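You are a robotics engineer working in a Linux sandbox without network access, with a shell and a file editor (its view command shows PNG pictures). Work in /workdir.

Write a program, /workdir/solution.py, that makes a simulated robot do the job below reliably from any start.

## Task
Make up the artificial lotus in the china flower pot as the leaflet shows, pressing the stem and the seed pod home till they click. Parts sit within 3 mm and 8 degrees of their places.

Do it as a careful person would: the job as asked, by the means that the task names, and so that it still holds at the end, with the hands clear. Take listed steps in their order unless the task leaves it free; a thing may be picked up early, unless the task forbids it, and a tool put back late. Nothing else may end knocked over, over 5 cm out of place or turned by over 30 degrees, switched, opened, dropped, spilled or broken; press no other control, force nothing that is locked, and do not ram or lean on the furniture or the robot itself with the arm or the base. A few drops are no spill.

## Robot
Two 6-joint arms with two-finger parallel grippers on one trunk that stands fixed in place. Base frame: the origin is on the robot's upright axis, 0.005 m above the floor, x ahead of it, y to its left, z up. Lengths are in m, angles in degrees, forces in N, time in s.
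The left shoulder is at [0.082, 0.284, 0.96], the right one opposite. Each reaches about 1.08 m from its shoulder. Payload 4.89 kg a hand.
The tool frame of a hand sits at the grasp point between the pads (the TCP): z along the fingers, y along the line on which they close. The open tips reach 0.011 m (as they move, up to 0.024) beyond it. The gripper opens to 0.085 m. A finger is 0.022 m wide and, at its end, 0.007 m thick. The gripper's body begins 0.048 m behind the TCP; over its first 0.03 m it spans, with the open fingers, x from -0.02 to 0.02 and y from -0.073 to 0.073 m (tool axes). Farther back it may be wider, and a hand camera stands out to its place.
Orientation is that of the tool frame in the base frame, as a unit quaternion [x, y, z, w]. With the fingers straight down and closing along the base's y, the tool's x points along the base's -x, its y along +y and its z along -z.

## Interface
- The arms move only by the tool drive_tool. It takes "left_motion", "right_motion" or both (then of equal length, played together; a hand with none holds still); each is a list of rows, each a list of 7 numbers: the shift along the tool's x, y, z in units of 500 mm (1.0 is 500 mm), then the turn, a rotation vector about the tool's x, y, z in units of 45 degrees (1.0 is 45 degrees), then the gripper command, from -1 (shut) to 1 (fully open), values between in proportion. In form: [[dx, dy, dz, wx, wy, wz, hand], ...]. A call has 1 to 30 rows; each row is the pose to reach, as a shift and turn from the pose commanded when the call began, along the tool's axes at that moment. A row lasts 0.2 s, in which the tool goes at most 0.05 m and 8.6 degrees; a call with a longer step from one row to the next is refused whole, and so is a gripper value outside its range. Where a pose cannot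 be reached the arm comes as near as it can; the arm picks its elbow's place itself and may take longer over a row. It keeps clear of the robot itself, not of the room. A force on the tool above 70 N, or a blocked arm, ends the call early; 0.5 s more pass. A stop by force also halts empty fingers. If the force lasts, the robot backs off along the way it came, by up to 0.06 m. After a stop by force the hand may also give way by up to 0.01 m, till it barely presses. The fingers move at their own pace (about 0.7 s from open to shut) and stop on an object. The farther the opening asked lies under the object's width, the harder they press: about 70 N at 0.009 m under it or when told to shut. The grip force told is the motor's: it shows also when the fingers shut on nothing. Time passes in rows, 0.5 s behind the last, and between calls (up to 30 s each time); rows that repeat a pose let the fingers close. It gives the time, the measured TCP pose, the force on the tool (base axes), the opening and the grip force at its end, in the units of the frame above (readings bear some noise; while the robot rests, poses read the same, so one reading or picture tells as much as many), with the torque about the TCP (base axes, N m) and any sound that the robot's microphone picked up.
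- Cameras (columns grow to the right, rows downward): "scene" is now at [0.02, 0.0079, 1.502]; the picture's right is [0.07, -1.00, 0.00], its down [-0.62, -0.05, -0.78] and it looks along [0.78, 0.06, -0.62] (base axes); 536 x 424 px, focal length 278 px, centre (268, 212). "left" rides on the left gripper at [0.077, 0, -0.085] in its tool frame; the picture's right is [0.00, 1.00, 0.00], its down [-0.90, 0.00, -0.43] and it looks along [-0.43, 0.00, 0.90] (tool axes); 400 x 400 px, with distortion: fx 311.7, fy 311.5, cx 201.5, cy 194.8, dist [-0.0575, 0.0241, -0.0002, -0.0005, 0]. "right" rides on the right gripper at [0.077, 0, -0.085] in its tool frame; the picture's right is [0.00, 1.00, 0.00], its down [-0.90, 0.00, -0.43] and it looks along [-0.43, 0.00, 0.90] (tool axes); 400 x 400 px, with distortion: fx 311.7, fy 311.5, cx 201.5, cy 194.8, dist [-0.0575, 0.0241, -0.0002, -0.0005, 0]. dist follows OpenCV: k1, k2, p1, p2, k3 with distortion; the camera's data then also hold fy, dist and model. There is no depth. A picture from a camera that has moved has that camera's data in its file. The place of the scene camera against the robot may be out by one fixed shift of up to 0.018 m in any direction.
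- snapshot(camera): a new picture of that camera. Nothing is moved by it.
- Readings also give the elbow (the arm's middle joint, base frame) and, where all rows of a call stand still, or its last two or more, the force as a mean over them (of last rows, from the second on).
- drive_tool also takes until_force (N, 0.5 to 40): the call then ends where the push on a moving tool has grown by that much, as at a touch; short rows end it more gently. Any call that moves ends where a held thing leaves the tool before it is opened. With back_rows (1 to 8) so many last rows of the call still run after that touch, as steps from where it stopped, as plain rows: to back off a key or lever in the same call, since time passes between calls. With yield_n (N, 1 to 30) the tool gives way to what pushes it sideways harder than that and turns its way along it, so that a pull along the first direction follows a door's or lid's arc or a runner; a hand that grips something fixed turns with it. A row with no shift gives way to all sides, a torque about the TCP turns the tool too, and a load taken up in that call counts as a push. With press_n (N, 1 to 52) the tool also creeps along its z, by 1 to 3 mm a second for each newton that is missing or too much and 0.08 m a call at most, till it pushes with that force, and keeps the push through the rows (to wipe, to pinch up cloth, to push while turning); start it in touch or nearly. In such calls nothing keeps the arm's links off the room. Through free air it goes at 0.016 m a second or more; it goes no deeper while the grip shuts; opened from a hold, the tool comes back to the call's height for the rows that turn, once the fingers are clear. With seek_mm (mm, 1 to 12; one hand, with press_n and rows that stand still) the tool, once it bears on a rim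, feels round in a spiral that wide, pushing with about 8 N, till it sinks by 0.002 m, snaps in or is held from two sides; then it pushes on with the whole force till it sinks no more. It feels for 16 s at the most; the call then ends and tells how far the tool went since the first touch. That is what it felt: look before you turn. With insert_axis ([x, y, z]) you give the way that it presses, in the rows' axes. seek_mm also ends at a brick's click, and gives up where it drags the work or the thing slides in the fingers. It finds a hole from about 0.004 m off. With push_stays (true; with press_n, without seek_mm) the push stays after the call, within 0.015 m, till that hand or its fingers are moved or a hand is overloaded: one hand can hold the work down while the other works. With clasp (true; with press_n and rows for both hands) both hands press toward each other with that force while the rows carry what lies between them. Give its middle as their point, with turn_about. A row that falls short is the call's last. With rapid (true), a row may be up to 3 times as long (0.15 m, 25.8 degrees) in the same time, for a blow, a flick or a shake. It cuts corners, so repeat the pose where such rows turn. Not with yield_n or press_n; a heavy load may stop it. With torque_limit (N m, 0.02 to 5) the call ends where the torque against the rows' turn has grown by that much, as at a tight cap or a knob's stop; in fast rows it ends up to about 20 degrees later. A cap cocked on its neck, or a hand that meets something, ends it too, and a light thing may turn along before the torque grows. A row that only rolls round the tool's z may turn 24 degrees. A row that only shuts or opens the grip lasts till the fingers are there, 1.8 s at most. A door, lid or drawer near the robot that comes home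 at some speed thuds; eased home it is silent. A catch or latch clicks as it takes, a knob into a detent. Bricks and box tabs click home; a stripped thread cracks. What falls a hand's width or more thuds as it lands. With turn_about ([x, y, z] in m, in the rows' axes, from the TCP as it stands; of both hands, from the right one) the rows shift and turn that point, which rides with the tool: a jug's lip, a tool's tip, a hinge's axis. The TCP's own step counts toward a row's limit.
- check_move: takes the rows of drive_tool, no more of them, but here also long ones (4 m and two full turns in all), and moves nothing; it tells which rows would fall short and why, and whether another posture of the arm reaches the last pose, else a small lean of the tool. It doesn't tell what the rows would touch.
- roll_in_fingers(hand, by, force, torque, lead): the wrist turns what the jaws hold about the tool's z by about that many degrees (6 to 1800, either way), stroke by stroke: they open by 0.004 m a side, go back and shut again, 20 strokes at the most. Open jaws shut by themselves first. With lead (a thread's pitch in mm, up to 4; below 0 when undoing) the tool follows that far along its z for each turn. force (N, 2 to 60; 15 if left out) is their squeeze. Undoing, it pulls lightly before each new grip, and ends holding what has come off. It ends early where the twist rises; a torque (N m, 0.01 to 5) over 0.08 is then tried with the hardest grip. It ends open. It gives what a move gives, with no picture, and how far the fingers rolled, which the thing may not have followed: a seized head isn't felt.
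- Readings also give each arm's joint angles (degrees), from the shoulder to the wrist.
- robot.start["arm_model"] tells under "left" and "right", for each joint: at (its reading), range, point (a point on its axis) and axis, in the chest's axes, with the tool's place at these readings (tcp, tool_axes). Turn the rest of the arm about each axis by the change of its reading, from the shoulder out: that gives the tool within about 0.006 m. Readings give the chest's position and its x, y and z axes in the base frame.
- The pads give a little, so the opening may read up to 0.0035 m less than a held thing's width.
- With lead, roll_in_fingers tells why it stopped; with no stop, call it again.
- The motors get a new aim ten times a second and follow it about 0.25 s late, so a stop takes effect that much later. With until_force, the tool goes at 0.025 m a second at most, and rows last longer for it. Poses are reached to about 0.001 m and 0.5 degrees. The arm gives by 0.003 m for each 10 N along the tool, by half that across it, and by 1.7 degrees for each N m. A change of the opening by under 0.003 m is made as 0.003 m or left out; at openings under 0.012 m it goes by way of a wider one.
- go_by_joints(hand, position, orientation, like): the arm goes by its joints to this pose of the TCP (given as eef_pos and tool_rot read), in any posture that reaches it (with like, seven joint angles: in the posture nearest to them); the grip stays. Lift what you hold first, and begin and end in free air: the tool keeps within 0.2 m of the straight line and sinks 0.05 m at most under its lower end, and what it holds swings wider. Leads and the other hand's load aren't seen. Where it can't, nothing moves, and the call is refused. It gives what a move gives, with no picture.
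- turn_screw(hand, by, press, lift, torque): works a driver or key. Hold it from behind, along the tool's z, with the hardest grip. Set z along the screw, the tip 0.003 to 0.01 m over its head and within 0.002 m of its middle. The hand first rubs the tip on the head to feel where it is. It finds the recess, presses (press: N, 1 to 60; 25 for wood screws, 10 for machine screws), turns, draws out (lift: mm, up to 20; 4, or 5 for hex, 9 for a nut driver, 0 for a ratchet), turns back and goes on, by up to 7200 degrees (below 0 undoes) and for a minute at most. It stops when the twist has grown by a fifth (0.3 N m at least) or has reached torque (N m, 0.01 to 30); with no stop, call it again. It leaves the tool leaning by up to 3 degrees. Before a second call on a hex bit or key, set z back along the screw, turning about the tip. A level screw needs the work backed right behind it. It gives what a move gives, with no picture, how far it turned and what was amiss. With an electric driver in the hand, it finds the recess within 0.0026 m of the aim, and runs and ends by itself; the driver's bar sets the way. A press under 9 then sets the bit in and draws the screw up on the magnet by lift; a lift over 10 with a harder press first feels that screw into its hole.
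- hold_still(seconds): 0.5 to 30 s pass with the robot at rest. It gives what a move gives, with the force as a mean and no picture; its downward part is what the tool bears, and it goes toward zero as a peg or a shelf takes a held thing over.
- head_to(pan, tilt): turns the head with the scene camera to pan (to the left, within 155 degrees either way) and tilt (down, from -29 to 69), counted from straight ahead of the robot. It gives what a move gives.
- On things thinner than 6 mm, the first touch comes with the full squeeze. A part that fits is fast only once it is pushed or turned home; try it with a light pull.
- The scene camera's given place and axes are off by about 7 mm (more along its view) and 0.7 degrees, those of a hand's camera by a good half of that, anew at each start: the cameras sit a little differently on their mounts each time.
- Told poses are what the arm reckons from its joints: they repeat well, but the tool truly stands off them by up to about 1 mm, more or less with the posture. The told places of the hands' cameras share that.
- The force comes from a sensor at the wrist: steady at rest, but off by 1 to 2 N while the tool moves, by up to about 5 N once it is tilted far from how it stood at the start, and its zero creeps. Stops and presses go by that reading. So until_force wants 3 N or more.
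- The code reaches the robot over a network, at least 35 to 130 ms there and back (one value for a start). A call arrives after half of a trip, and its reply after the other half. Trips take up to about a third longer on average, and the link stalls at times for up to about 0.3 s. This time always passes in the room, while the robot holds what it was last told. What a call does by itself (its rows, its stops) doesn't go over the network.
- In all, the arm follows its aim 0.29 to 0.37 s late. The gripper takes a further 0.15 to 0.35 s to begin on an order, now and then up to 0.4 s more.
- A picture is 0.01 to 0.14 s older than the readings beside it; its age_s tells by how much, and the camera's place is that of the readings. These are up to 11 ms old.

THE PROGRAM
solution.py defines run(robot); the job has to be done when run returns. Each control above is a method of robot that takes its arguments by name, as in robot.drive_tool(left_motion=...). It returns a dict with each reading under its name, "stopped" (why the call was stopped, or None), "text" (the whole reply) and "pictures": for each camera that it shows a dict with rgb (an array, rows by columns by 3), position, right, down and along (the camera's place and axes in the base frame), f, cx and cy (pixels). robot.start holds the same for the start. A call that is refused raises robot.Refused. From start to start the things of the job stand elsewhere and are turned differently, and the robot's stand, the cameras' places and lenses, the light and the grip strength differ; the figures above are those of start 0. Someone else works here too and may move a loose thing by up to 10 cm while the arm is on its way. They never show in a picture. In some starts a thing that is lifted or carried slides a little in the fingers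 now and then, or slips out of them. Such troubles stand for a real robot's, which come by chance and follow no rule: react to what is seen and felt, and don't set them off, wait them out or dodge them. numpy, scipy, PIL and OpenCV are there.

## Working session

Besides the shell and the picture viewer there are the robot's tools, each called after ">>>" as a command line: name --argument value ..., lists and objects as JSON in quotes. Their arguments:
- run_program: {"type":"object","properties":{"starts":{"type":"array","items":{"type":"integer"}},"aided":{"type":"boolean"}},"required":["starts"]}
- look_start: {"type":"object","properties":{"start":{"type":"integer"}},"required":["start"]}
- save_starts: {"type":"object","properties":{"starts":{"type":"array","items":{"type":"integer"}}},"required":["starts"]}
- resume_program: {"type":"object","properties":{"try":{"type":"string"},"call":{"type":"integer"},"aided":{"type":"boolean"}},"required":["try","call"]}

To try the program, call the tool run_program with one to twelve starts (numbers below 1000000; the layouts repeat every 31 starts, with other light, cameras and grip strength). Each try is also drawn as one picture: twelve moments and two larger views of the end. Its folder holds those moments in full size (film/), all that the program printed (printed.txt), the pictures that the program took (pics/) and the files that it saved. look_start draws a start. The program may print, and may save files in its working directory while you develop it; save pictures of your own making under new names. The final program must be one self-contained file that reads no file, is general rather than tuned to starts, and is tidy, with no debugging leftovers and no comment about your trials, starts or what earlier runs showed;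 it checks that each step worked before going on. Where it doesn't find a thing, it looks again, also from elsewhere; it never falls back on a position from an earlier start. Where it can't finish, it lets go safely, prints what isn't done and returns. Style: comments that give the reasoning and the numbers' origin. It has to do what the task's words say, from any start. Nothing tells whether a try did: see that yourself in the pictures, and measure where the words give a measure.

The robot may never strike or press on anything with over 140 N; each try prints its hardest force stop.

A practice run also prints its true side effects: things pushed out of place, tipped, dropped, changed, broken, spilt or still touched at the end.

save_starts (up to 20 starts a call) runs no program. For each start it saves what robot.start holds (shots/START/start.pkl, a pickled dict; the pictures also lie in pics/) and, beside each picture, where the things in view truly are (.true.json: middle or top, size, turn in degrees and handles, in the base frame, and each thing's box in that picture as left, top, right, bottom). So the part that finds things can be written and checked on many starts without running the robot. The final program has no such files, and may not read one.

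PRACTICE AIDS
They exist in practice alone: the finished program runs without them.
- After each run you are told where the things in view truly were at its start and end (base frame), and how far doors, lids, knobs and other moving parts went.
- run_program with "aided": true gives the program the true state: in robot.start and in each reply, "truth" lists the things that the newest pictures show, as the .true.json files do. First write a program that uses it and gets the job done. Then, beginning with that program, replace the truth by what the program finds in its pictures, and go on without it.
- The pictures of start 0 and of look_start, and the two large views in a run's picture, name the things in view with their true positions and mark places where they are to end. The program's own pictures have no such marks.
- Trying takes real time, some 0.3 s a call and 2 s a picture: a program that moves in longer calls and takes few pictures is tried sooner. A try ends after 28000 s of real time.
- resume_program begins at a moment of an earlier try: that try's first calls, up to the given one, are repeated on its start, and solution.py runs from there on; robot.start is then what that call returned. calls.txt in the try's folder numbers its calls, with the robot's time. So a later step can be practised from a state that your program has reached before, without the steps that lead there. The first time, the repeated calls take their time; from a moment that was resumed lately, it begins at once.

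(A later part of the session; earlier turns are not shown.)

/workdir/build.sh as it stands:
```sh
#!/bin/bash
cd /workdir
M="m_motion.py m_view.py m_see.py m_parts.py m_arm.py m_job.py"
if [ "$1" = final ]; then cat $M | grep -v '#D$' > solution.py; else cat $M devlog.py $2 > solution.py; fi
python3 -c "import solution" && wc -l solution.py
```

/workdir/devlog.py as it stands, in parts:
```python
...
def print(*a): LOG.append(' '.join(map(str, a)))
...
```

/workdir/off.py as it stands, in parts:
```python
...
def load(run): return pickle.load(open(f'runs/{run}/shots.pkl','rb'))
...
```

>>> run_program --starts '[72,73,74,75,76,77,78,79,80,81,82,83]'

```text
start 72: the program ran to its end; ended at 563 s after 353 calls; force stops 0; side effects: none; picture: runs/048_start72/film.png
truly, at the start (base frame, m): china flower pot middle [0.735, 0.183, 0.778], turned -87.0 degrees; leaf collar middle [0.664, 0.449, 0.75], turned -79.0 degrees; lotus calyx middle [0.833, 0.295, 0.747], turned -87.0 degrees; large petal ring middle [0.779, -0.164, 0.752], turned -57.0 degrees; middle petal ring middle [0.689, 0.027, 0.757], turned -87.0 degrees; small petal ring middle [0.851, 0.079, 0.758], turned -87.0 degrees; lotus stem middle [0.812, 0.408, 0.829], turned -87.0 degrees; lotus seed pod middle [0.667, 0.309, 0.755], turned -87.0 degrees; dark grey work board middle [0.755, 0.184, 0.751], turned -87.0 degrees
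truly, at the end (base frame, m): china flower pot middle [0.735, 0.183, 0.778], turned -87.0 degrees; leaf collar middle [0.735, 0.183, 0.86], turned -87.0 degrees; large petal ring middle [0.735, 0.182, 0.924], turned -62.0 degrees; middle petal ring middle [0.736, 0.18, 0.94], turned -89.0 degrees; small petal ring middle [0.735, 0.183, 0.953], turned -72.0 degrees; lotus stem middle [0.735, 0.183, 0.874], turned -87.0 degrees; lotus seed pod middle [0.735, 0.183, 0.963], turned -87.0 degrees; dark grey work board middle [0.755, 0.184, 0.751], turned -87.0 degrees
The lotus is made up.

start 73: the program ran to its end; ended at 518 s after 323 calls; force stops 0; side effects: none; picture: runs/048_start73/film.png
truly, at the start (base frame, m): china flower pot middle [0.801, 0.047, 0.791], turned -90.0 degrees; leaf collar middle [0.747, 0.317, 0.763], turned -82.0 degrees; lotus calyx middle [0.906, 0.153, 0.759], turned -90.0 degrees; large petal ring middle [0.864, -0.213, 0.764], turned -90.0 degrees; middle petal ring middle [0.745, -0.105, 0.769], turned -90.0 degrees; small petal ring middle [0.91, -0.064, 0.77], turned -90.0 degrees; lotus stem middle [0.892, 0.266, 0.842], turned -90.0 degrees; lotus seed pod middle [0.742, 0.177, 0.767], turned -90.0 degrees; dark grey work board middle [0.821, 0.047, 0.764], turned -90.0 degrees
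truly, at the end (base frame, m): china flower pot middle [0.801, 0.047, 0.791], turned -90.0 degrees; leaf collar middle [0.8, 0.047, 0.873], turned -90.0 degrees; large petal ring middle [0.8, 0.047, 0.936], turned -111.0 degrees; middle petal ring middle [0.801, 0.044, 0.953], turned -91.0 degrees; small petal ring middle [0.8, 0.047, 0.966], turned -75.0 degrees; lotus stem middle [0.801, 0.047, 0.887], turned -91.0 degrees; lotus seed pod middle [0.801, 0.047, 0.976], turned -90.0 degrees
The lotus is made up.

start 74: the program ran to its end; ended at 536 s after 327 calls; force stops 0; side effects: none; picture: runs/048_start74/film.png
truly, at the start (base frame, m): china flower pot middle [0.796, -0.023, 0.774], turned -90.0 degrees; leaf collar middle [0.743, 0.247, 0.746], turned -82.0 degrees; lotus calyx middle [0.901, 0.082, 0.743], turned -90.0 degrees; large petal ring middle [0.859, -0.284, 0.748], turned -90.0 degrees; middle petal ring middle [0.74, -0.175, 0.753], turned -90.0 degrees; small petal ring middle [0.905, -0.134, 0.754], turned -90.0 degrees; lotus stem middle [0.887, 0.196, 0.825], turned -90.0 degrees; lotus seed pod middle [0.737, 0.107, 0.751], turned -90.0 degrees; dark grey work board middle [0.816, -0.023, 0.747], turned -90.0 degrees
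truly, at the end (base frame, m): china flower pot middle [0.796, -0.023, 0.774], turned -90.0 degrees; leaf collar middle [0.796, -0.023, 0.857], turned -88.0 degrees; large petal ring middle [0.796, -0.023, 0.92], turned -110.0 degrees; middle petal ring middle [0.796, -0.026, 0.937], turned -91.0 degrees; small petal ring middle [0.795, -0.023, 0.95], turned -75.0 degrees; lotus stem middle [0.796, -0.023, 0.87], turned -90.0 degrees; lotus seed pod middle [0.796, -0.023, 0.959], turned -91.0 degrees
The lotus is made up.

start 75: the program ran to its end; ended at 609 s after 363 calls; force stops 0; side effects: none; picture: runs/048_start75/film.png
truly, at the start (base frame, m): china flower pot middle [0.751, 0.092, 0.772], turned -77.0 degrees; leaf collar middle [0.635, 0.342, 0.745], turned -69.0 degrees; lotus calyx middle [0.828, 0.22, 0.741], turned -77.0 degrees; large petal ring middle [0.881, -0.236, 0.746], turned 61.0 degrees; middle petal ring middle [0.733, -0.069, 0.751], turned -77.0 degrees; small petal ring middle [0.883, 0.01, 0.752], turned -77.0 degrees; lotus stem middle [0.788, 0.327, 0.823], turned -77.0 degrees; lotus seed pod middle [0.662, 0.204, 0.749], turned -77.0 degrees; dark grey work board middle [0.77, 0.096, 0.745], turned -77.0 degrees
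truly, at the end (base frame, m): china flower pot middle [0.751, 0.092, 0.772], turned -77.0 degrees; leaf collar middle [0.751, 0.091, 0.855], turned -77.0 degrees; large petal ring middle [0.751, 0.092, 0.918], turned 83.0 degrees; middle petal ring middle [0.752, 0.089, 0.935], turned -78.0 degrees; small petal ring middle [0.751, 0.092, 0.948], turned -62.0 degrees; lotus stem middle [0.751, 0.092, 0.868], turned -76.0 degrees; lotus seed pod middle [0.751, 0.092, 0.957], turned -77.0 degrees
The lotus is made up.

start 76: the program ran to its end; ended at 624 s after 371 calls; force stops 0; side effects: none; picture: runs/048_start76/film.png
truly, at the start (base frame, m): china flower pot middle [0.583, -0.441, 0.791], turned -127.0 degrees; leaf collar middle [0.703, -0.194, 0.763], turned -119.0 degrees; lotus calyx middle [0.731, -0.421, 0.759], turned -127.0 degrees; large petal ring middle [0.477, -0.687, 0.765], turned -127.0 degrees; middle petal ring middle [0.446, -0.529, 0.769], turned -127.0 degrees; small petal ring middle [0.603, -0.596, 0.771], turned -127.0 degrees; lotus stem middle [0.788, -0.321, 0.842], turned -127.0 degrees; lotus seed pod middle [0.614, -0.302, 0.767], turned -127.0 degrees; dark grey work board middle [0.599, -0.454, 0.764], turned -127.0 degrees
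truly, at the end (base frame, m): china flower pot middle [0.583, -0.441, 0.791], turned -127.0 degrees; leaf collar middle [0.583, -0.441, 0.873], turned -128.0 degrees; large petal ring middle [0.583, -0.441, 0.936], turned -148.0 degrees; middle petal ring middle [0.581, -0.443, 0.953], turned -129.0 degrees; small petal ring middle [0.582, -0.441, 0.966], turned -112.0 degrees; lotus stem middle [0.583, -0.441, 0.887], turned -128.0 degrees; lotus seed pod middle [0.583, -0.441, 0.976], turned -128.0 degrees; dark grey work board middle [0.599, -0.454, 0.764], turned -127.0 degrees; lotus leaflet middle [0.796, -0.68, 0.877], turned -128.0 degrees
The lotus is made up.

start 77: the program ran to its end; ended at 567 s after 337 calls; force stops 0; side effects: none; picture: runs/048_start77/film.png
truly, at the start (base frame, m): china flower pot middle [0.845, 0.069, 0.785], turned -81.0 degrees; leaf collar middle [0.749, 0.327, 0.757], turned -73.0 degrees; lotus calyx middle [0.932, 0.191, 0.753], turned -81.0 degrees; large petal ring middle [1.021, -0.246, 0.758], turned -88.0 degrees; middle petal ring middle [0.814, -0.09, 0.763], turned -81.0 degrees; small petal ring middle [0.97, -0.023, 0.764], turned -81.0 degrees; lotus stem middle [0.9, 0.3, 0.836], turned -81.0 degrees; lotus seed pod middle [0.765, 0.188, 0.761], turned -81.0 degrees
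truly, at the end (base frame, m): china flower pot middle [0.845, 0.069, 0.785], turned -81.0 degrees; leaf collar middle [0.845, 0.069, 0.867], turned -81.0 degrees; large petal ring middle [0.844, 0.069, 0.93], turned -101.0 degrees; middle petal ring middle [0.845, 0.066, 0.947], turned -82.0 degrees; small petal ring middle [0.844, 0.069, 0.96], turned -66.0 degrees; lotus stem middle [0.845, 0.069, 0.881], turned -81.0 degrees; lotus seed pod middle [0.845, 0.069, 0.97], turned -82.0 degrees
The lotus is made up.

start 78: the program ran to its end; ended at 541 s after 331 calls; force stops 0; side effects: none; picture: runs/048_start78/film.png
truly, at the start (base frame, m): china flower pot middle [0.841, 0.064, 0.786], turned -87.0 degrees; leaf collar middle [0.774, 0.331, 0.759], turned -79.0 degrees; lotus calyx middle [0.941, 0.175, 0.755], turned -87.0 degrees; large petal ring middle [0.919, -0.193, 0.76], turned -87.0 degrees; middle petal ring middle [0.794, -0.091, 0.765], turned -87.0 degrees; small petal ring middle [0.957, -0.041, 0.766], turned -87.0 degrees; lotus stem middle [0.921, 0.288, 0.837], turned -87.0 degrees; lotus seed pod middle [0.775, 0.191, 0.763], turned -87.0 degrees
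truly, at the end (base frame, m): china flower pot middle [0.842, 0.064, 0.786], turned -87.0 degrees; leaf collar middle [0.842, 0.064, 0.869], turned -87.0 degrees; large petal ring middle [0.842, 0.065, 0.932], turned -107.0 degrees; middle petal ring middle [0.842, 0.061, 0.949], turned -88.0 degrees; small petal ring middle [0.842, 0.064, 0.962], turned -72.0 degrees; lotus stem middle [0.842, 0.064, 0.882], turned -88.0 degrees; lotus seed pod middle [0.842, 0.064, 0.971], turned -88.0 degrees
The lotus is made up.

start 79: the program ran to its end; ended at 347 s after 240 calls; force stops 0; side effects: none; picture: runs/048_start79/film.png
truly, at the start (base frame, m): china flower pot middle [0.826, 0.079, 0.79], turned -83.0 degrees; leaf collar middle [0.739, 0.34, 0.762], turned -75.0 degrees; lotus calyx middle [0.917, 0.197, 0.758], turned -83.0 degrees; large petal ring middle [0.922, -0.172, 0.764], turned -83.0 degrees; middle petal ring middle [0.79, -0.079, 0.769], turned -83.0 degrees; small petal ring middle [0.948, -0.017, 0.77], turned -83.0 degrees; lotus stem middle [0.889, 0.308, 0.841], turned -83.0 degrees; lotus seed pod middle [0.751, 0.201, 0.766], turned -83.0 degrees
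truly, at the end (base frame, m): china flower pot middle [0.824, 0.081, 0.79], turned -83.0 degrees; leaf collar middle [0.739, 0.34, 0.762], turned -75.0 degrees; lotus calyx middle [0.917, 0.197, 0.758], turned -84.0 degrees; large petal ring middle [0.922, -0.172, 0.764], turned -83.0 degrees; middle petal ring middle [0.79, -0.079, 0.769], turned -83.0 degrees; small petal ring middle [0.948, -0.017, 0.77], turned -83.0 degrees; lotus stem middle [0.997, 0.242, 0.75], turned 11.0 degrees; lotus seed pod middle [0.751, 0.201, 0.766], turned -83.0 degrees
Looking again: the stem will not go on.
While putting it back: stopped in row 9 (left hand): the held thing left the tool; the commanded pose is now the measured one.
Stopped: the stem lies overturned out of reach. Not fitted: stem, leaf collar, calyx, large petal ring, middle petal ring, small petal ring, seed pod.

start 80: the program ran to its end; ended at 555 s after 333 calls; force stops 0; side effects: none; picture: runs/048_start80/film.png
truly, at the start (base frame, m): china flower pot middle [0.739, -0.138, 0.791], turned -99.0 degrees; leaf collar middle [0.728, 0.137, 0.764], turned -91.0 degrees; lotus calyx middle [0.86, -0.05, 0.76], turned -99.0 degrees; large petal ring middle [0.746, -0.499, 0.765], turned 38.0 degrees; middle petal ring middle [0.661, -0.28, 0.77], turned -99.0 degrees; small petal ring middle [0.83, -0.264, 0.771], turned -99.0 degrees; lotus stem middle [0.864, 0.064, 0.842], turned -99.0 degrees; lotus seed pod middle [0.701, 0.0, 0.768], turned -99.0 degrees; dark grey work board middle [0.759, -0.141, 0.764], turned -99.0 degrees
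truly, at the end (base frame, m): china flower pot middle [0.739, -0.138, 0.791], turned -99.0 degrees; leaf collar middle [0.739, -0.138, 0.874], turned -99.0 degrees; large petal ring middle [0.74, -0.138, 0.937], turned 61.0 degrees; middle petal ring middle [0.739, -0.141, 0.954], turned -100.0 degrees; small petal ring middle [0.739, -0.138, 0.967], turned -84.0 degrees; lotus stem middle [0.739, -0.138, 0.888], turned -99.0 degrees; lotus seed pod middle [0.739, -0.138, 0.976], turned -100.0 degrees
The lotus is made up.

start 81: the program ran to its end; ended at 586 s after 356 calls; force stops 0; side effects: none; picture: runs/048_start81/film.png
truly, at the start (base frame, m): china flower pot middle [0.685, 0.366, 0.779], turned -58.0 degrees; leaf collar middle [0.495, 0.565, 0.751], turned -50.0 degrees; lotus calyx middle [0.717, 0.511, 0.747], turned -58.0 degrees; large petal ring middle [0.878, 0.18, 0.752], turned -58.0 degrees; middle petal ring middle [0.719, 0.207, 0.757], turned -58.0 degrees; small petal ring middle [0.836, 0.331, 0.758], turned -58.0 degrees; lotus stem middle [0.644, 0.6, 0.83], turned -58.0 degrees; lotus seed pod middle [0.565, 0.444, 0.755], turned -58.0 degrees; dark grey work board middle [0.702, 0.376, 0.752], turned -58.0 degrees
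truly, at the end (base frame, m): china flower pot middle [0.685, 0.366, 0.779], turned -58.0 degrees; leaf collar middle [0.685, 0.366, 0.861], turned -58.0 degrees; large petal ring middle [0.685, 0.366, 0.924], turned -78.0 degrees; middle petal ring middle [0.687, 0.363, 0.941], turned -59.0 degrees; small petal ring middle [0.685, 0.366, 0.954], turned -42.0 degrees; lotus stem middle [0.685, 0.366, 0.875], turned -58.0 degrees; lotus seed pod middle [0.685, 0.366, 0.964], turned -58.0 degrees; dark grey work board middle [0.702, 0.376, 0.752], turned -58.0 degrees
Looking again: stopped in row 8 (right hand): the held thing left the tool; the commanded pose is now the measured one.
The lotus is made up.

start 82: the program ran to its end; ended at 586 s after 345 calls; force stops 0; side effects: none; picture: runs/048_start82/film.png
truly, at the start (base frame, m): china flower pot middle [0.794, 0.104, 0.777], turned -90.0 degrees; leaf collar middle [0.738, 0.374, 0.75], turned -82.0 degrees; lotus calyx middle [0.899, 0.211, 0.746], turned -90.0 degrees; large petal ring middle [0.871, -0.237, 0.751], turned -19.0 degrees; middle petal ring middle [0.74, -0.049, 0.756], turned -90.0 degrees; small petal ring middle [0.905, -0.006, 0.757], turned -90.0 degrees; lotus stem middle [0.883, 0.324, 0.828], turned -90.0 degrees; lotus seed pod middle [0.734, 0.234, 0.754], turned -90.0 degrees; dark grey work board middle [0.814, 0.104, 0.75], turned -90.0 degrees
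truly, at the end (base frame, m): china flower pot middle [0.794, 0.104, 0.777], turned -90.0 degrees; leaf collar middle [0.794, 0.104, 0.86], turned -90.0 degrees; large petal ring middle [0.794, 0.103, 0.923], turned -20.0 degrees; middle petal ring middle [0.794, 0.101, 0.94], turned -90.0 degrees; small petal ring middle [0.794, 0.103, 0.953], turned -75.0 degrees; lotus stem middle [0.794, 0.104, 0.874], turned -89.0 degrees; lotus seed pod middle [0.794, 0.104, 0.962], turned -92.0 degrees
The lotus is made up.

start 83: the program ran to its end; ended at 578 s after 343 calls; force stops 0; side effects: none; picture: runs/048_start83/film.png
truly, at the start (base frame, m): china flower pot middle [0.8, 0.186, 0.785], turned -75.0 degrees; leaf collar middle [0.676, 0.432, 0.757], turned -67.0 degrees; lotus calyx middle [0.873, 0.316, 0.754], turned -75.0 degrees; large petal ring middle [0.93, -0.049, 0.759], turned -75.0 degrees; middle petal ring middle [0.786, 0.024, 0.764], turned -75.0 degrees; small petal ring middle [0.934, 0.108, 0.765], turned -75.0 degrees; lotus stem middle [0.829, 0.421, 0.836], turned -75.0 degrees; lotus seed pod middle [0.708, 0.296, 0.762], turned -75.0 degrees
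truly, at the end (base frame, m): china flower pot middle [0.8, 0.185, 0.785], turned -75.0 degrees; leaf collar middle [0.8, 0.186, 0.867], turned -75.0 degrees; large petal ring middle [0.8, 0.186, 0.931], turned -95.0 degrees; middle petal ring middle [0.8, 0.183, 0.947], turned -76.0 degrees; small petal ring middle [0.8, 0.185, 0.96], turned -61.0 degrees; lotus stem middle [0.8, 0.185, 0.881], turned -76.0 degrees; lotus seed pod middle [0.8, 0.185, 0.97], turned -75.0 degrees
The lotus is made up.
```

View /workdir/runs/048_start79/film.png

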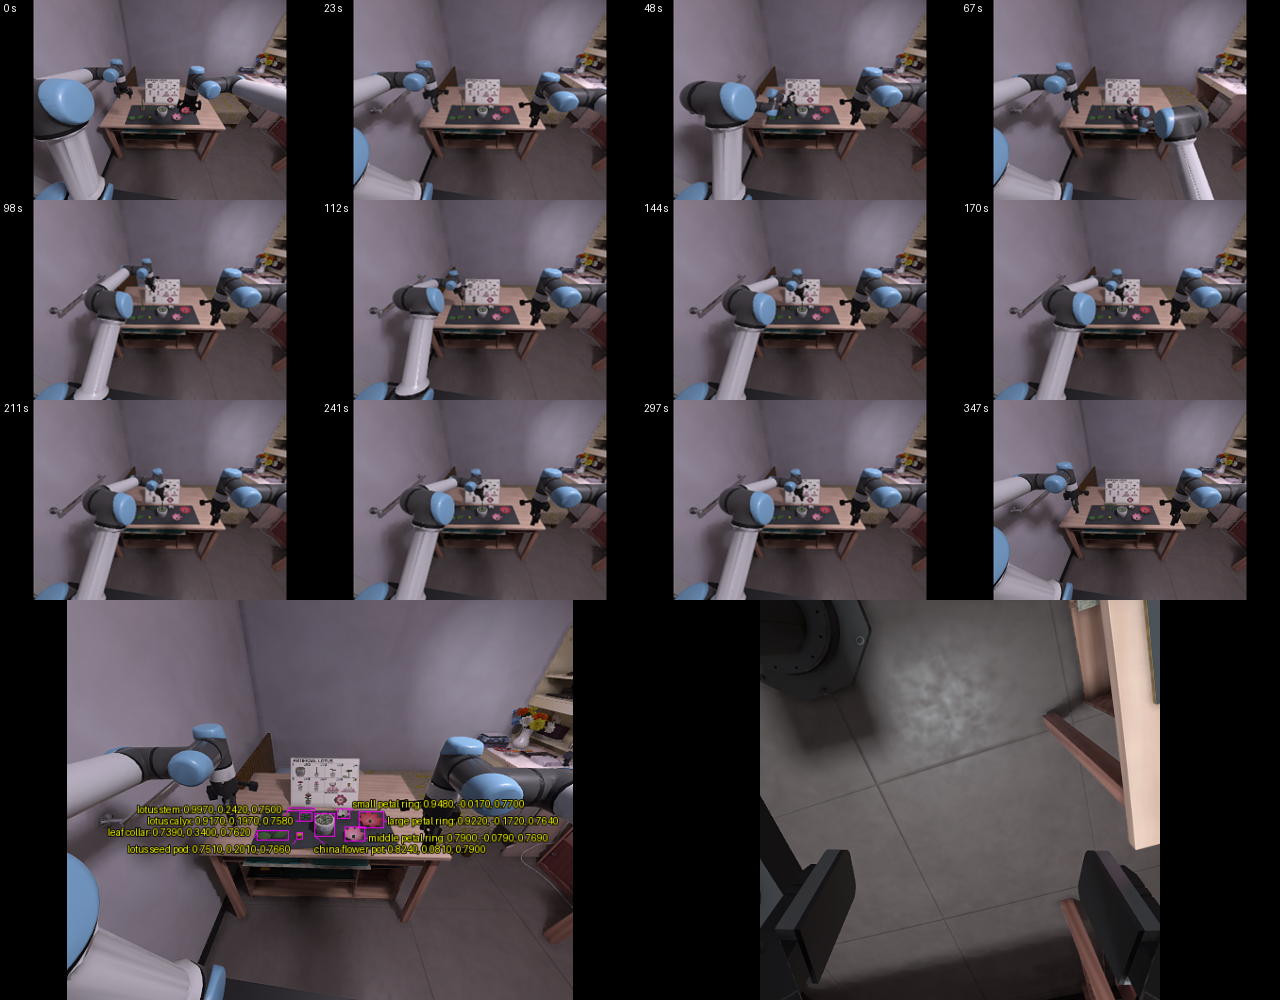

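```bash
cd /workdir && cp solution.py bak/final_048.py; ls runs/048_start79/pics | grep png | tr '\n' ' '; awk '{printf "%s:%s%s ", $1,$2,substr($4,1,1)}' runs/048_start79/calls.txt | cut -c600-2400; cat devlog.py
```

```text
000_left.png 000_right.png 000_scene.png 006_left.png 008_left.png 012_right.png 016_left.png 019_left.png 021_left.png 023_left.png 026_left.png 028_left.png 031_left.png 033_left.png 036_left.png 040_right.png 042_right.png 045_right.png 047_right.png 050_right.png 052_right.png 055_right.png 057_right.png 059_right.png 063_left.png 066_left.png 068_left.png 069_scene.png 071_left.png 073_left.png 076_left.png 087_left.png 089_scene.png 177_left.png 179_scene.png 267_left.png 269_left.png 271_left.png 273_left.png 117.9d 68:121.3d 69:123.1d 70:123.2s 71:126.2d 72:126.3s 73:128.6d 74:129.8d 75:131.0d 76:132.1d 77:135.1d 78:136.4d 79:137.5d 80:138.7d 81:139.9d 82:141.1d 83:142.2d 84:143.6d 85:144.8d 86:145.9d 87:147.1d 88:148.3d 89:149.5d 90:150.8d 91:152.1d 92:153.3d 93:154.6d 94:155.7d 95:156.9d 96:158.1d 97:159.3d 98:160.5d 99:161.6d 100:162.8d 101:163.9d 102:165.1d 103:166.4d 104:167.6d 105:168.8d 106:169.9d 107:171.1d 108:172.2d 109:173.7d 110:175.0d 111:176.2d 112:177.3d 113:178.5d 114:179.7d 115:180.8d 116:182.1d 117:183.3d 118:184.4d 119:185.6d 120:186.7d 121:187.9d 122:189.5d 123:190.9d 124:192.0d 125:193.2d 126:194.5d 127:195.7d 128:196.9d 129:198.1d 130:199.2d 131:200.4d 132:201.6d 133:202.9d 134:204.1d 135:205.2d 136:206.4d 137:207.6d 138:208.7d 139:210.0d 140:211.2d 141:212.4d 142:213.5d 143:214.7d 144:215.8d 145:217.5d 146:218.7d 147:219.8d 148:222.8d 149:224.9d 150:225.0s 151:227.9d 152:228.0s 153:230.2d 154:231.4d 155:232.5d 156:235.8d 157:237.1d 158:238.2d 159:239.4d 160:240.6d 161:241.8d 162:242.9d 163:244.2d 164:245.3d 165:246.5d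 166:247.7d 167:248.8d 168:250.0d 169:251.2d 170:252.6d 171:253.8d 172:254.9d 173:256.1d 174:257.3d 175:258.4d 176:259.7d 177:260.9d 178:262.1d 179:263.2d 180:264.4d 181:265.5d 182:266.9d 183:268.1d 184:269.2d 185:270.4d 186:271.6d 187:272.7d 188:274.1d 189:275.3d 190:276.4d 191:277.6d 192:278.8d 193:279.9d 194:281.2d 195:282.4d 196:283.5d 197:284.7d 198:285.9d 199:287.0d 200:288.3d 201:289.6d 202:290.9d 203:292.1d 204:293.2d 205:294.4d 206:296.1d 207:297.5d 208:298.6d 209:299.8d 210:301.0d 211:302.2d 212:303.3d 213:304.7d 214:305.9d 215:307.0d 216:308.2d 217:309.4d 218:310.5d 219:311.8d 220:313.0d 221:314.3d 222:315.5d 223:316.7d 224:317.8d 225:319.2d 226:320.4d 227:323.4d 228:324.5d 229:327.1d 230:328.8d 231:330.0d 232:332.6d 233:332.7s 


import pickle, traceback
SHOTS = []; TRUTH = {}; NOTE = []; LOG = []; CALLS = []
_print = print
def print(*a): LOG.append(' '.join(map(str, a)))
TN = {None: ('china flower pot', 0), 'stem': ('lotus stem', 0), 'calyx': ('lotus calyx', .0037), 'middle petal ring': ('middle petal ring', .0026), 'seed pod': ('lotus seed pod', 0)}
def note_truth(r):
    t = r.get('truth')
    if t:
        if isinstance(t, dict): t = t.get('things', t)
        for x in t:
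            if 'foot_top_z' not in x: continue
            o = TRUTH.get(x['name'])
            if o and abs(o['centre'][2] - x['centre'][2]) < .012 and abs(x['foot_top_z'][0] - TRUTH.get('china flower pot', x)['foot_top_z'][0]) < .015 and np.hypot(*np.subtract(o['centre'], x['centre'])[:2]) > .004: NOTE.append(f"moved {x['name']} {np.hypot(*np.subtract(o['centre'], x['centre'])[:2]):.3f} @{len(SHOTS)}")
            if x['name'] == 'china flower pot' and x.get('tilt', 0) > 0: NOTE.append(f"pot tilt {x['tilt']} @{len(SHOTS)}")
            TRUTH[x['name']] = dict(x, n=len(SHOTS))
class spy:
    def __init__(s, robot):
        s.r = robot; s.Refused = robot.Refused; s.start = s.last = robot.start; note_truth(robot.start); s.n = 0; globals()['SPY'] = s
    def __getattr__(s, name):
        def call(**kw):
            s.n += 1
            r = getattr(s.r, name)(**kw)
            if name == 'snapshot':
                h = kw['camera']; note_truth(r); pic = dict(r['pictures'][h]); pic.update(name=traceback.extract_stack()[-3].name + '/' + traceback.extract_stack()[-4].name, hand=h, truth=dict(TRUTH), call=s.n)
                if h != 'scene':
                    pic.update(tool=(np.array(s.last[h + '_eef_pos']), Rotation.from_quat(s.last[h + '_tool_rot']).as_matrix()), opening=s.last[h + '_opening'], mount=ARMS[h].mount.copy(), cast=ARMS[h].cast.copy())
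                SHOTS.append(pic)
            else:
                s.last = r
                h = 'left' if 'left_motion' in kw else 'right'
                tc = np.array(r[h + '_eef_pos']) + Rotation.from_quat(r[h + '_tool_rot']).apply(CORNER)
                CALLS.append(f"{s.n} {'/'.join(f.name for f in traceback.extract_stack()[-6:-2] if f.name != 'play')} at={fmt(tc * 1000)} f={fmt(np.array(r[h + '_contact_force']))} m={fmt(np.array(r[h + '_moment']) * 100)} o={r[h + '_opening'] * 1000:.1f} {'STOP' if r['stopped'] else ''}")
                for l in r['text'].split('\n'):
                    if l.startswith('heard') and 'snap' not in l: print('  !!', s.n, l); NOTE.append(l)
                if r['stopped'] and 'force on the tool changed' not in r['stopped']: print('  !!', s.n, r['stopped']); 
            return r
        return call
ARMS = {}
_init = Arm.__init__
def _init2(s, robot, hand): _init(s, robot, hand); ARMS[hand] = s
Arm.__init__ = _init2
_t = Trouble.__init__
def _t2(s, *a): _t(s, *a); NOTE.append(f'{SPY.n} ' + str(a[0]).split('): ')[-1][:40])
Trouble.__init__ = _t2; Stuck.__init__ = _t2
def fmt(v):
    if isinstance(v, (float, np.floating)): return f'{v:.2f}'
    if isinstance(v, np.ndarray): return '[' + ' '.join(f'{x:.1f}' for x in v) + ']'
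    return str(v)
def err(part, place):
    n, off = TN.get(part and part.name, (part and part.name, 0)); t = TRUTH.get(n)
    if not t: return fmt(place * [1000, 1000, 1000, 1, 1, 1])
    p = np.array([*t['centre'][:2], t['foot_top_z'][0]]) - off * flat(t['yaw'])
    return fmt(np.r_[(place[:3] - p) * 1000, wrap(place[3] - t['yaw'], part.shape.period) if part and part.shape.fold > 1 else 0, place[4:]]) + f" t{t['tilt']}" + ('(old)' if t['n'] < len(SHOTS) - 3 else '')
def D(msg, part=None, place=None, q=None, was=None, **kw):
    print(f'{SPY.n}/{len(SHOTS)}', msg, (part.name[:6] if part else ''), '' if place is None else err(part, place) + f' q{q:.2f}', '' if was is None else 'was ' + err(part, was), *[f'{k}={fmt(v)}' for k, v in kw.items()])
def enderr(part):
    n, off = TN.get(part.name, (part.name, 0)); t, pot = TRUTH[n], TRUTH['china flower pot']
    p = np.array([*t['centre'][:2], t['foot_top_z'][0]]) - off * flat(t['yaw']) - [*pot['centre'][:2], pot['foot_top_z'][0] + part.seat]
    return f"{np.linalg.norm(p) * 1000:.1f}/{wrap(t['yaw'] - pot['yaw'] - part.turn, part.shape.period):.0f}"
_run = run
def run(robot):
    try: _run(robot)
    except Exception as e: print(traceback.format_exc()); NOTE.append('CRASH ' + repr(e))
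    finally:
        pickle.dump(SHOTS, open('shots.pkl', 'wb'))
        try: print('END', *[f"{p.name[:5]}:{e}" for p in PARTS for e in [enderr(p)]])
        except Exception as e: pass
        open('forces.txt', 'w').write('\n'.join(CALLS) + '\n'); open('log.txt', 'w').write('\n'.join(LOG) + '\n'); _print(LOG[-1] if LOG[-1].startswith('END') else '', 'NOTES', NOTE)
```

```bash
cd /workdir && python3 - <<'E'
import cv2,numpy as np
d='runs/048_start79/pics/'
ims=[cv2.imread(d+n+'_left.png') for n in ('068','071','076','087','177')]+[cv2.imread('runs/048_start78/pics/'+sorted(f for f in __import__('os').listdir('runs/048_start78/pics') if f.endswith('left.png') and 80<int(f[:3])<95)[0])]
cv2.imwrite('v/a.png',np.vstack([np.hstack(ims[:3]),np.hstack(ims[3:])]))
E
cat m_parts.py; ./build.sh
```

```text
# ----------------------------------------------------------------------------------------------------------------------
# The kit
# ----------------------------------------------------------------------------------------------------------------------

# Sizes (mm) are triangulated from close pictures of the kit. Colours are log(R/G), log(B/G) against the white china.
GREEN, YELLOW, PINK, RED, WHITE = (-0.44, -0.58), (0.11, -0.82), (0.37, 0.2), (0.64, 0.24), (0.04, -0.02)
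TOP, FOOT = 1, -1
BORE = [(0, 3.75, 12, 12)]

BOARD = Shape("board", 2, [(370, y, 0) for y in range(0, 150, 25)] + [(x, 150, 0) for x in np.linspace(370, 0, 16)])
POT = Shape("pot", circles=[(0, 46.8, 77.7, 36), (0, 4.45, 73.8, 8)], rims=[(52.9, 76.9, TOP)])
STEM = Shape("stem", rims=[(3.5, 165, TOP), (7.5, 25, FOOT)],
             walls=[(3.5, 110, 165, 0), (5.5, 60, 110, 0), (7.5, 25, 60, 0)],
             colours=[(0, 90, 1, 0, GREEN), (0, 150, 1, 0, GREEN)])
LEAVES = Shape("leaf collar", 2, [(13.9, 12.6, 7.5), (23.9, 19.4, 11.2), (36.3, 24.6, 14.7), (49, 25.9, 17.4),
                                  (61.3, 22.4, 18.9), (71.3, 14.3, 19.5), (77.6, 0.5, 18.6)],
               [(0, 5.7, 16, 12)], colours=[(45, 17, 2, 0, GREEN)])
CALYX = Shape("calyx", 5, [(11, 4.8, 3.5), (18.6, 9.1, 5.1), (25.4, 10.6, 6.1), (32.6, 8.3, 6.4), (39.1, 1.5, 5.6)],
              BORE, colours=[(25, 6, 5, 0, GREEN)])
LARGE = Shape("large petal ring", 8, [(46, 19.4, 16), (54.2, 16.4, 18.4), (63.4, 9.4, 20.7), (70.1, 0.2, 21.8)],
              BORE, colours=[(50, 17, 8, 0, RED)])
MIDDLE = Shape("middle petal ring", 7, [(35, 17.1, 20.4), (41.8, 14.6, 24.5), (48.8, 8.3, 29.1), (53.6, 0.6, 32)],
               BORE, colours=[(38, 21, 7, 0, PINK)])
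SMALL = Shape("small petal ring", 6, [(22.5, 13.1, 17.1), (27.8, 14, 22.1), (33.8, 8.6, 29.6), (37.6, 0.4, 34.9)],
              BORE, colours=[(26, 19, 6, 0, WHITE)])
POD = Shape("seed pod", 6, circles=[(0, 1.7, 28, 6), (7.8, 1.7, 28, 6)], rims=[(13, 27, TOP)],
            colours=[(10.5, 28, 6, 30, YELLOW)])

# What shows of the stem between the fingers, and of a pod that has toppled.
STEM_ENDS = Shape("stem", rims=STEM.rims, walls=[(3.5, 150, 165, 0), (7.5, 25, 40, 0)])
POD_SIDE = Shape("seed pod", rims=[(13, 27, TOP), (7.5, 0, FOOT)], colours=[(0, 14, 1, 0, YELLOW)],
                 walls=[(7.5, 0, 8, 0), (8.6, 10, 14, 0.7), (11.4, 14, 19, 0.27), (12.8, 19, 27, 0.03)])


def stem_tip(bare):
    """What shows of the planted stem when it is bare from this height (mm over its foot) upward."""
    return Shape("stem", rims=[(3.5, 165, TOP)], walls=[(3.5, bare, 165, 0)])


# Heights over the board: the pot's gravel and rim, and the planted stem's tip and upper shoulder.
GRAVEL, RIM, TIP, LEDGE = 0.0743, 0.0777, 0.217, 0.16
POT_RADIUS = 0.054

# How a thing lies once it has fallen over: the shape that then shows, {lean at which it rests: height of its foot},
# and the grip for righting it, in the terms of Part.
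Fall = namedtuple("Fall", "shape rests width contact pad")
FALLS = {STEM: Fall(STEM, {92: 0.0095}, 0.007, 0.133, (0.008, 0, 0.02)),
         POD: Fall(POD_SIDE, {73: 0.008, 130: 0.0276, 180: 0.028}, 0.026, 0.021, (0, 0, 0.019))}


class Part:
    """A part of the lotus: where it belongs and how it is gripped.

    size:    radius and height
    seat:    the height of its foot over the board in the finished flower
    turn:    the bearing of a petal from the board's long side, as the leaflet's view from above shows it
    width:   its width between the jaws, which meet it at the height `contact` with the pads' point `pad` (tool x, z)
    tilts:   the hand's tilts at which that grip is free, the best first
    square:  the heading against a petal that the grip needs, if it is not round there
    stand:   the height of its foot over the board while it waits in its holder
    """

    def __init__(self, shape, size, seat, turn, width, contact, pad, tilts, square=None, clicks=False, stand=0.0):
        self.shape, self.name, (self.radius, self.height) = shape, shape.name, size
        self.seat, self.turn, self.clicks, self.stand = seat, turn, clicks, stand
        self.width, self.contact, self.pad = width, contact, np.array([pad[0], 0, pad[1]])
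        self.tilts, self.square = tilts, square
        hub = 0.016 if shape is SMALL else width  # a ring that lies face down is taken by the stub of its hub
        self.fall = FALLS.get(shape, Fall(shape, {180: self.height}, hub, 0.004, (0.0105, 0, 0.024)))
        self.hang = self.grip_pose(np.zeros(6), 0.0, tilts[0])[2]  # how far its foot hangs below the fingers

    def grip_pose(self, place, heading, tilt):
        if self.square is not None:
            heading -= wrap(heading - place[3] - self.square, self.shape.period)
        return pad_pose(along(place, self.contact), self.pad, heading, tilt)


def pad_pose(point, pad, heading, tilt):
    """The pose that brings `pad`, a point in tool axes, to `point`."""
    return pose(point + tool_axes(heading, tilt) @ (CORNER - pad), heading, tilt)


# In the leaflet's order. The stem steps from 15 to 11 to 7 mm; the collar rests on the first step, the calyx on the
# second, and each hub adds 12 mm. Hubs are pinched with the pads' lowest corner, which reaches down between the petals.
# The small ring's cup is too narrow for that, so it is taken across two opposite petal tips.
PAD_CORNER, TILTS = (-0.0105, 0.024), (38, 30, 45, 22)
PARTS = [
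    Part(STEM, (0.008, 0.167), 0.05, 0, 0.007, 0.133, (0, 0.008), (10, 18, 26, 34, 42), clicks=True, stand=0.005),
    Part(LEAVES, (0.078, 0.02), 0.11, 0, 0.0212, 0.008, PAD_CORNER, (38, 44)),
    Part(CALYX, (0.04, 0.012), 0.16, 0, 0.0165, 0.005, PAD_CORNER, TILTS),
    Part(LARGE, (0.07, 0.022), 0.172, 25, 0.016, 0.0055, PAD_CORNER, TILTS),
    Part(MIDDLE, (0.054, 0.032), 0.184, 50, 0.016, 0.007, PAD_CORNER, TILTS),
    Part(SMALL, (0.038, 0.035), 0.196, 75, 0.075, 0.035, (-0.002, 0.004), TILTS + (52, 12), square=30),
    Part(POD, (0.013, 0.028), 0.208, 0, 0.026, 0.024, (-0.002, 0.014), (12, 20, 28, 36, 44), clicks=True),
]
LOW_HUBS = (CALYX, LARGE, MIDDLE)  # only 5 to 7 mm of these hubs stand above the petals
1797 solution.py
```

View /workdir/v/a.png

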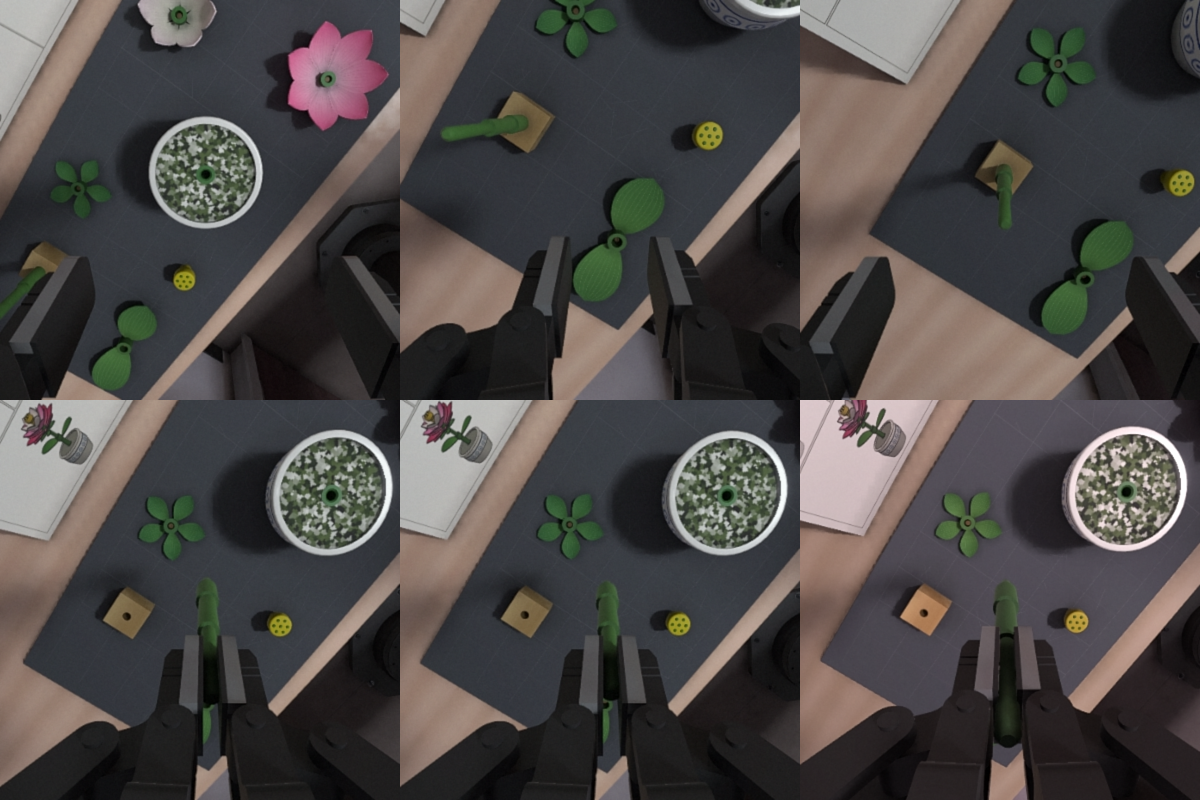

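>>> run_program --starts '[79]' --aided true

```text
start 79: the program ran to its end; ended at 610 s after 363 calls; force stops 0; side effects: none; picture: runs/049_start79/film.png
truly, at the start (base frame, m): china flower pot middle [0.826, 0.079, 0.79], turned -83.0 degrees; leaf collar middle [0.739, 0.34, 0.762], turned -75.0 degrees; lotus calyx middle [0.917, 0.197, 0.758], turned -83.0 degrees; large petal ring middle [0.922, -0.172, 0.764], turned -83.0 degrees; middle petal ring middle [0.79, -0.079, 0.769], turned -83.0 degrees; small petal ring middle [0.948, -0.017, 0.77], turned -83.0 degrees; lotus stem middle [0.889, 0.308, 0.841], turned -83.0 degrees; lotus seed pod middle [0.751, 0.201, 0.766], turned -83.0 degrees
truly, at the end (base frame, m): china flower pot middle [0.826, 0.079, 0.79], turned -83.0 degrees; leaf collar middle [0.825, 0.079, 0.872], turned -83.0 degrees; large petal ring middle [0.826, 0.079, 0.936], turned -103.0 degrees; middle petal ring middle [0.826, 0.076, 0.952], turned -84.0 degrees; small petal ring middle [0.826, 0.08, 0.965], turned -68.0 degrees; lotus stem middle [0.826, 0.079, 0.886], turned -83.0 degrees; lotus seed pod middle [0.826, 0.079, 0.975], turned -83.0 degrees
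END stem:1.0/0 leaf :1.4/0 calyx:1.1/0 large:0.0/0 middl:0.5/0 small:1.0/0 seed :1.0/0 NOTES []
```

```bash
cd /workdir && python3 - <<'E'
import cv2,numpy as np,json,os
d='runs/048_start79/pics/'; e='runs/049_start79/pics/'
f=sorted(f for f in os.listdir(e) if f.endswith('left.png') and 80<int(f[:3])<95)[0]
g=lambda p:cv2.resize((255*(cv2.imread(p)[160:390,140:280]/255)**.55).astype(np.uint8),None,fx=3.2,fy=3.2,interpolation=cv2.INTER_CUBIC)
cv2.imwrite('v/a.png',np.hstack([g(d+'087_left.png'),g(d+'177_left.png'),g(e+f)]))
for p in (d+'076_left.json',e+'076_left.json',d+'087_left.json',d+'177_left.json',e+f.replace('png','json')):
    if os.path.exists(p): j=json.load(open(p)); print(p,j['position'],j['along'])
E
grep -n "stem" runs/049_start79/log.txt | head -12; sed -n 45,72p runs/049_start79/forces.txt | cut -c1-150;  sed -n 56,72p runs/048_start79/calls.txt | tr '\n' ' '; echo; sed -n 56,72p runs/049_start79/calls.txt | tr '\n' ' '
```

```text
runs/048_start79/pics/076_left.json [0.928, 0.2665, 1.0808] [-0.1773, 0.1979, -0.964]
runs/049_start79/pics/076_left.json [0.927, 0.2671, 1.0819] [-0.1737, 0.1963, -0.965]
runs/048_start79/pics/087_left.json [0.9013, 0.162, 1.1204] [-0.1719, 0.2048, -0.9636]
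runs/048_start79/pics/177_left.json [0.8949, 0.1679, 1.1221] [-0.1611, 0.1878, -0.969]
runs/049_start79/pics/087_left.json [0.9022, 0.1638, 1.1211] [-0.1808, 0.1931, -0.9644]
8:12/4 found stem [-2.6 1.8 7.3 0.0 0.0 0.0] t0 q0.89 
14:47/21 plan stem    hand=left ease=1.77 turn=55.00 tilt=10.00 swing=0.00
16:61/28 hover stem [0.1 1.5 0.3 0.0 0.0 0.0] t0 q0.80 
17:67/28 grip stem [0.1 1.5 0.3 0.0 0.0 0.0] t0 q0.00  o=6.90 sq=93.90 off=[-0.2 0.7 0.0]
18:70/29 held stem [-0.4 0.7 -0.0 0.0 -0.5 0.3] t1 q0.90 was [-0.5 0.8 0.0 0.0 -0.5 0.3] t1
22:85/33 CHECK stem [0.4 1.3 -0.6 0.0 0.0 0.0] t0 q0.89  off=[-0.3 -0.1 0.1] turn=-1.71
25:91/36 axis by tip stem [0.6 1.1 -0.9 0.0 0.0 0.0] t0 q0.82 
43:161/55 axis by tip stem [0.7 1.2 -1.3 0.0 0.0 0.0] t0 q0.85 
54:202/67 axis by tip stem [0.5 0.2 -0.1 0.0 0.0 0.0] t0 q0.68 
65:240/79 axis by tip stem [0.6 0.1 -1.3 0.0 0.0 0.0] t0 q0.88 
76:279/91 axis by tip stem [0.5 0.7 -1.4 0.0 0.0 0.0] t0 q0.68 
87:314/102 axis by tip stem [1.2 1.7 -0.1 0.0 0.0 0.0] t0 q0.62 
75 lower/settle/move at=[819.8 87.4 945.0] f=[0.5 -0.6 0.0] m=[8.0 8.0 -2.0] o=6.9 
76 lower/settle/move at=[821.2 86.6 946.1] f=[0.3 -1.1 0.0] m=[14.0 5.0 0.0] o=6.9 
77 fit/lower/feel_down at=[820.2 86.8 918.0] f=[-0.2 -1.0 1.4] m=[7.0 12.0 0.0] o=6.9 STOP
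78 advance/fit/let_go/set_jaws at=[821.2 86.8 918.1] f=[-0.2 -0.7 0.6] m=[9.0 -2.0 1.0] o=16.8 
79 let_go/rise/move at=[820.9 86.6 999.1] f=[0.3 -0.7 -0.6] m=[8.0 4.0 -2.0] o=16.8 
80 survey/go/move at=[741.4 78.8 999.6] f=[0.1 -0.6 0.4] m=[8.0 2.0 0.0] o=30.0 
82 survey/go/move at=[837.6 165.4 999.3] f=[0.0 -0.7 -0.3] m=[8.0 -1.0 1.0] o=30.0 
84 view_from/go/move at=[821.6 84.5 999.4] f=[0.0 -0.3 -0.3] m=[3.0 0.0 -2.0] o=85.2 
86 survey/go/move at=[717.1 55.4 998.8] f=[0.0 -3.1 1.1] m=[37.0 7.0 21.0] o=30.0 
88 survey/go/move at=[796.3 188.9 999.0] f=[-0.7 -3.5 1.5] m=[44.0 1.0 27.0] o=30.0 
90 view_from/go/move at=[826.4 80.0 999.7] f=[-0.6 -3.1 1.1] m=[37.0 2.0 24.0] o=85.2 
93 view_from/go/move at=[737.5 343.6 807.5] f=[-0.9 -3.6 1.9] m=[43.0 3.0 31.0] o=85.2 
95 take/pick/move at=[739.4 341.3 781.4] f=[-1.0 -3.3 1.8] m=[39.0 2.0 28.0] o=27.9 
97 take/pick/move at=[739.3 341.5 779.5] f=[-0.8 -3.1 1.6] m=[37.0 3.0 24.0] o=27.6 
98 pick/settle/move at=[739.2 342.6 779.1] f=[-0.7 -3.4 1.6] m=[41.0 4.0 26.0] o=27.6 
99 pick/settle/move at=[739.3 341.3 780.5] f=[-0.8 -3.2 1.5] m=[38.0 3.0 26.0] o=27.9 
100 pick/settle/move at=[739.3 341.4 779.4] f=[-0.8 -3.3 2.0] m=[41.0 7.0 26.0] o=27.6 
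101 take/pick/feel_down at=[739.5 342.1 760.2] f=[-0.7 -3.7 4.0] m=[42.0 1.0 28.0] o=27.6 
102 take/pick/grasp/set_jaws at=[739.2 342.3 759.3] f=[-1.0 -3.6 1.8] m=[43.0 3.0 29.0] o=19.5 
103 fit/take/move at=[739.1 342.2 806.9] f=[-1.5 -3.0 0.9] m=[35.0 -11.0 26.0] o=19.5 
104 carry/go/move at=[825.1 79.9 999.4] f=[-0.6 -2.9 1.0] m=[35.0 1.0 23.0] o=19.5 
107 fit/lower/move at=[825.5 81.1 980.9] f=[-0.2 -2.9 1.7] m=[38.0 11.0 22.0] o=19.5 
108 lower/settle/move at=[825.6 81.0 981.1] f=[-0.4 -2.9 1.4] m=[37.0 5.0 22.0] o=19.5 
109 lower/settle/move at=[825.8 80.5 982.3] f=[-0.2 -2.9 0.8] m=[35.0 2.0 20.0] o=19.5 
110 lower/settle/move at=[825.5 80.9 980.6] f=[-0.7 -2.8 1.5] m=[37.0 3.0 21.0] o=19.5 
111 fit/lower/feel_down at=[825.2 80.6 936.5] f=[-0.4 -2.6 1.3] m=[33.0 4.0 18.0] o=19.5 
112 fit/lower/feel_down at=[825.1 80.5 924.3] f=[-0.3 -3.1 1.3] m=[39.0 5.0 22.0] o=19.5 
113 fit/lower/move at=[826.3 80.6 924.3] f=[-0.3 -2.8 1.7] m=[38.0 8.0 19.0] o=19.5 
56 102.2 s drive_tool 57 102.3 s snapshot 58 104.3 s drive_tool 59 104.4 s snapshot 60 105.8 s drive_tool 61 105.9 s snapshot 62 108.7 s drive_tool 63 109.8 s drive_tool 64 111.0 s drive_tool 65 112.2 s drive_tool 66 115.8 s drive_tool 67 117.9 s drive_tool 68 121.3 s drive_tool 69 123.1 s drive_tool 70 123.2 s snapshot 71 126.2 s drive_tool 72 126.3 s snapshot 
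56 98.4 s drive_tool 57 98.4 s snapshot 58 100.4 s drive_tool 59 100.5 s snapshot 60 102.0 s drive_tool 61 102.1 s snapshot 62 104.8 s drive_tool 63 105.9 s drive_tool 64 107.1 s drive_tool 65 108.2 s drive_tool 66 111.8 s drive_tool 67 113.8 s drive_tool 68 117.1 s drive_tool 69 119.0 s drive_tool 70 119.1 s snapshot 71 121.9 s drive_tool 72 122.0 s snapshot 
```

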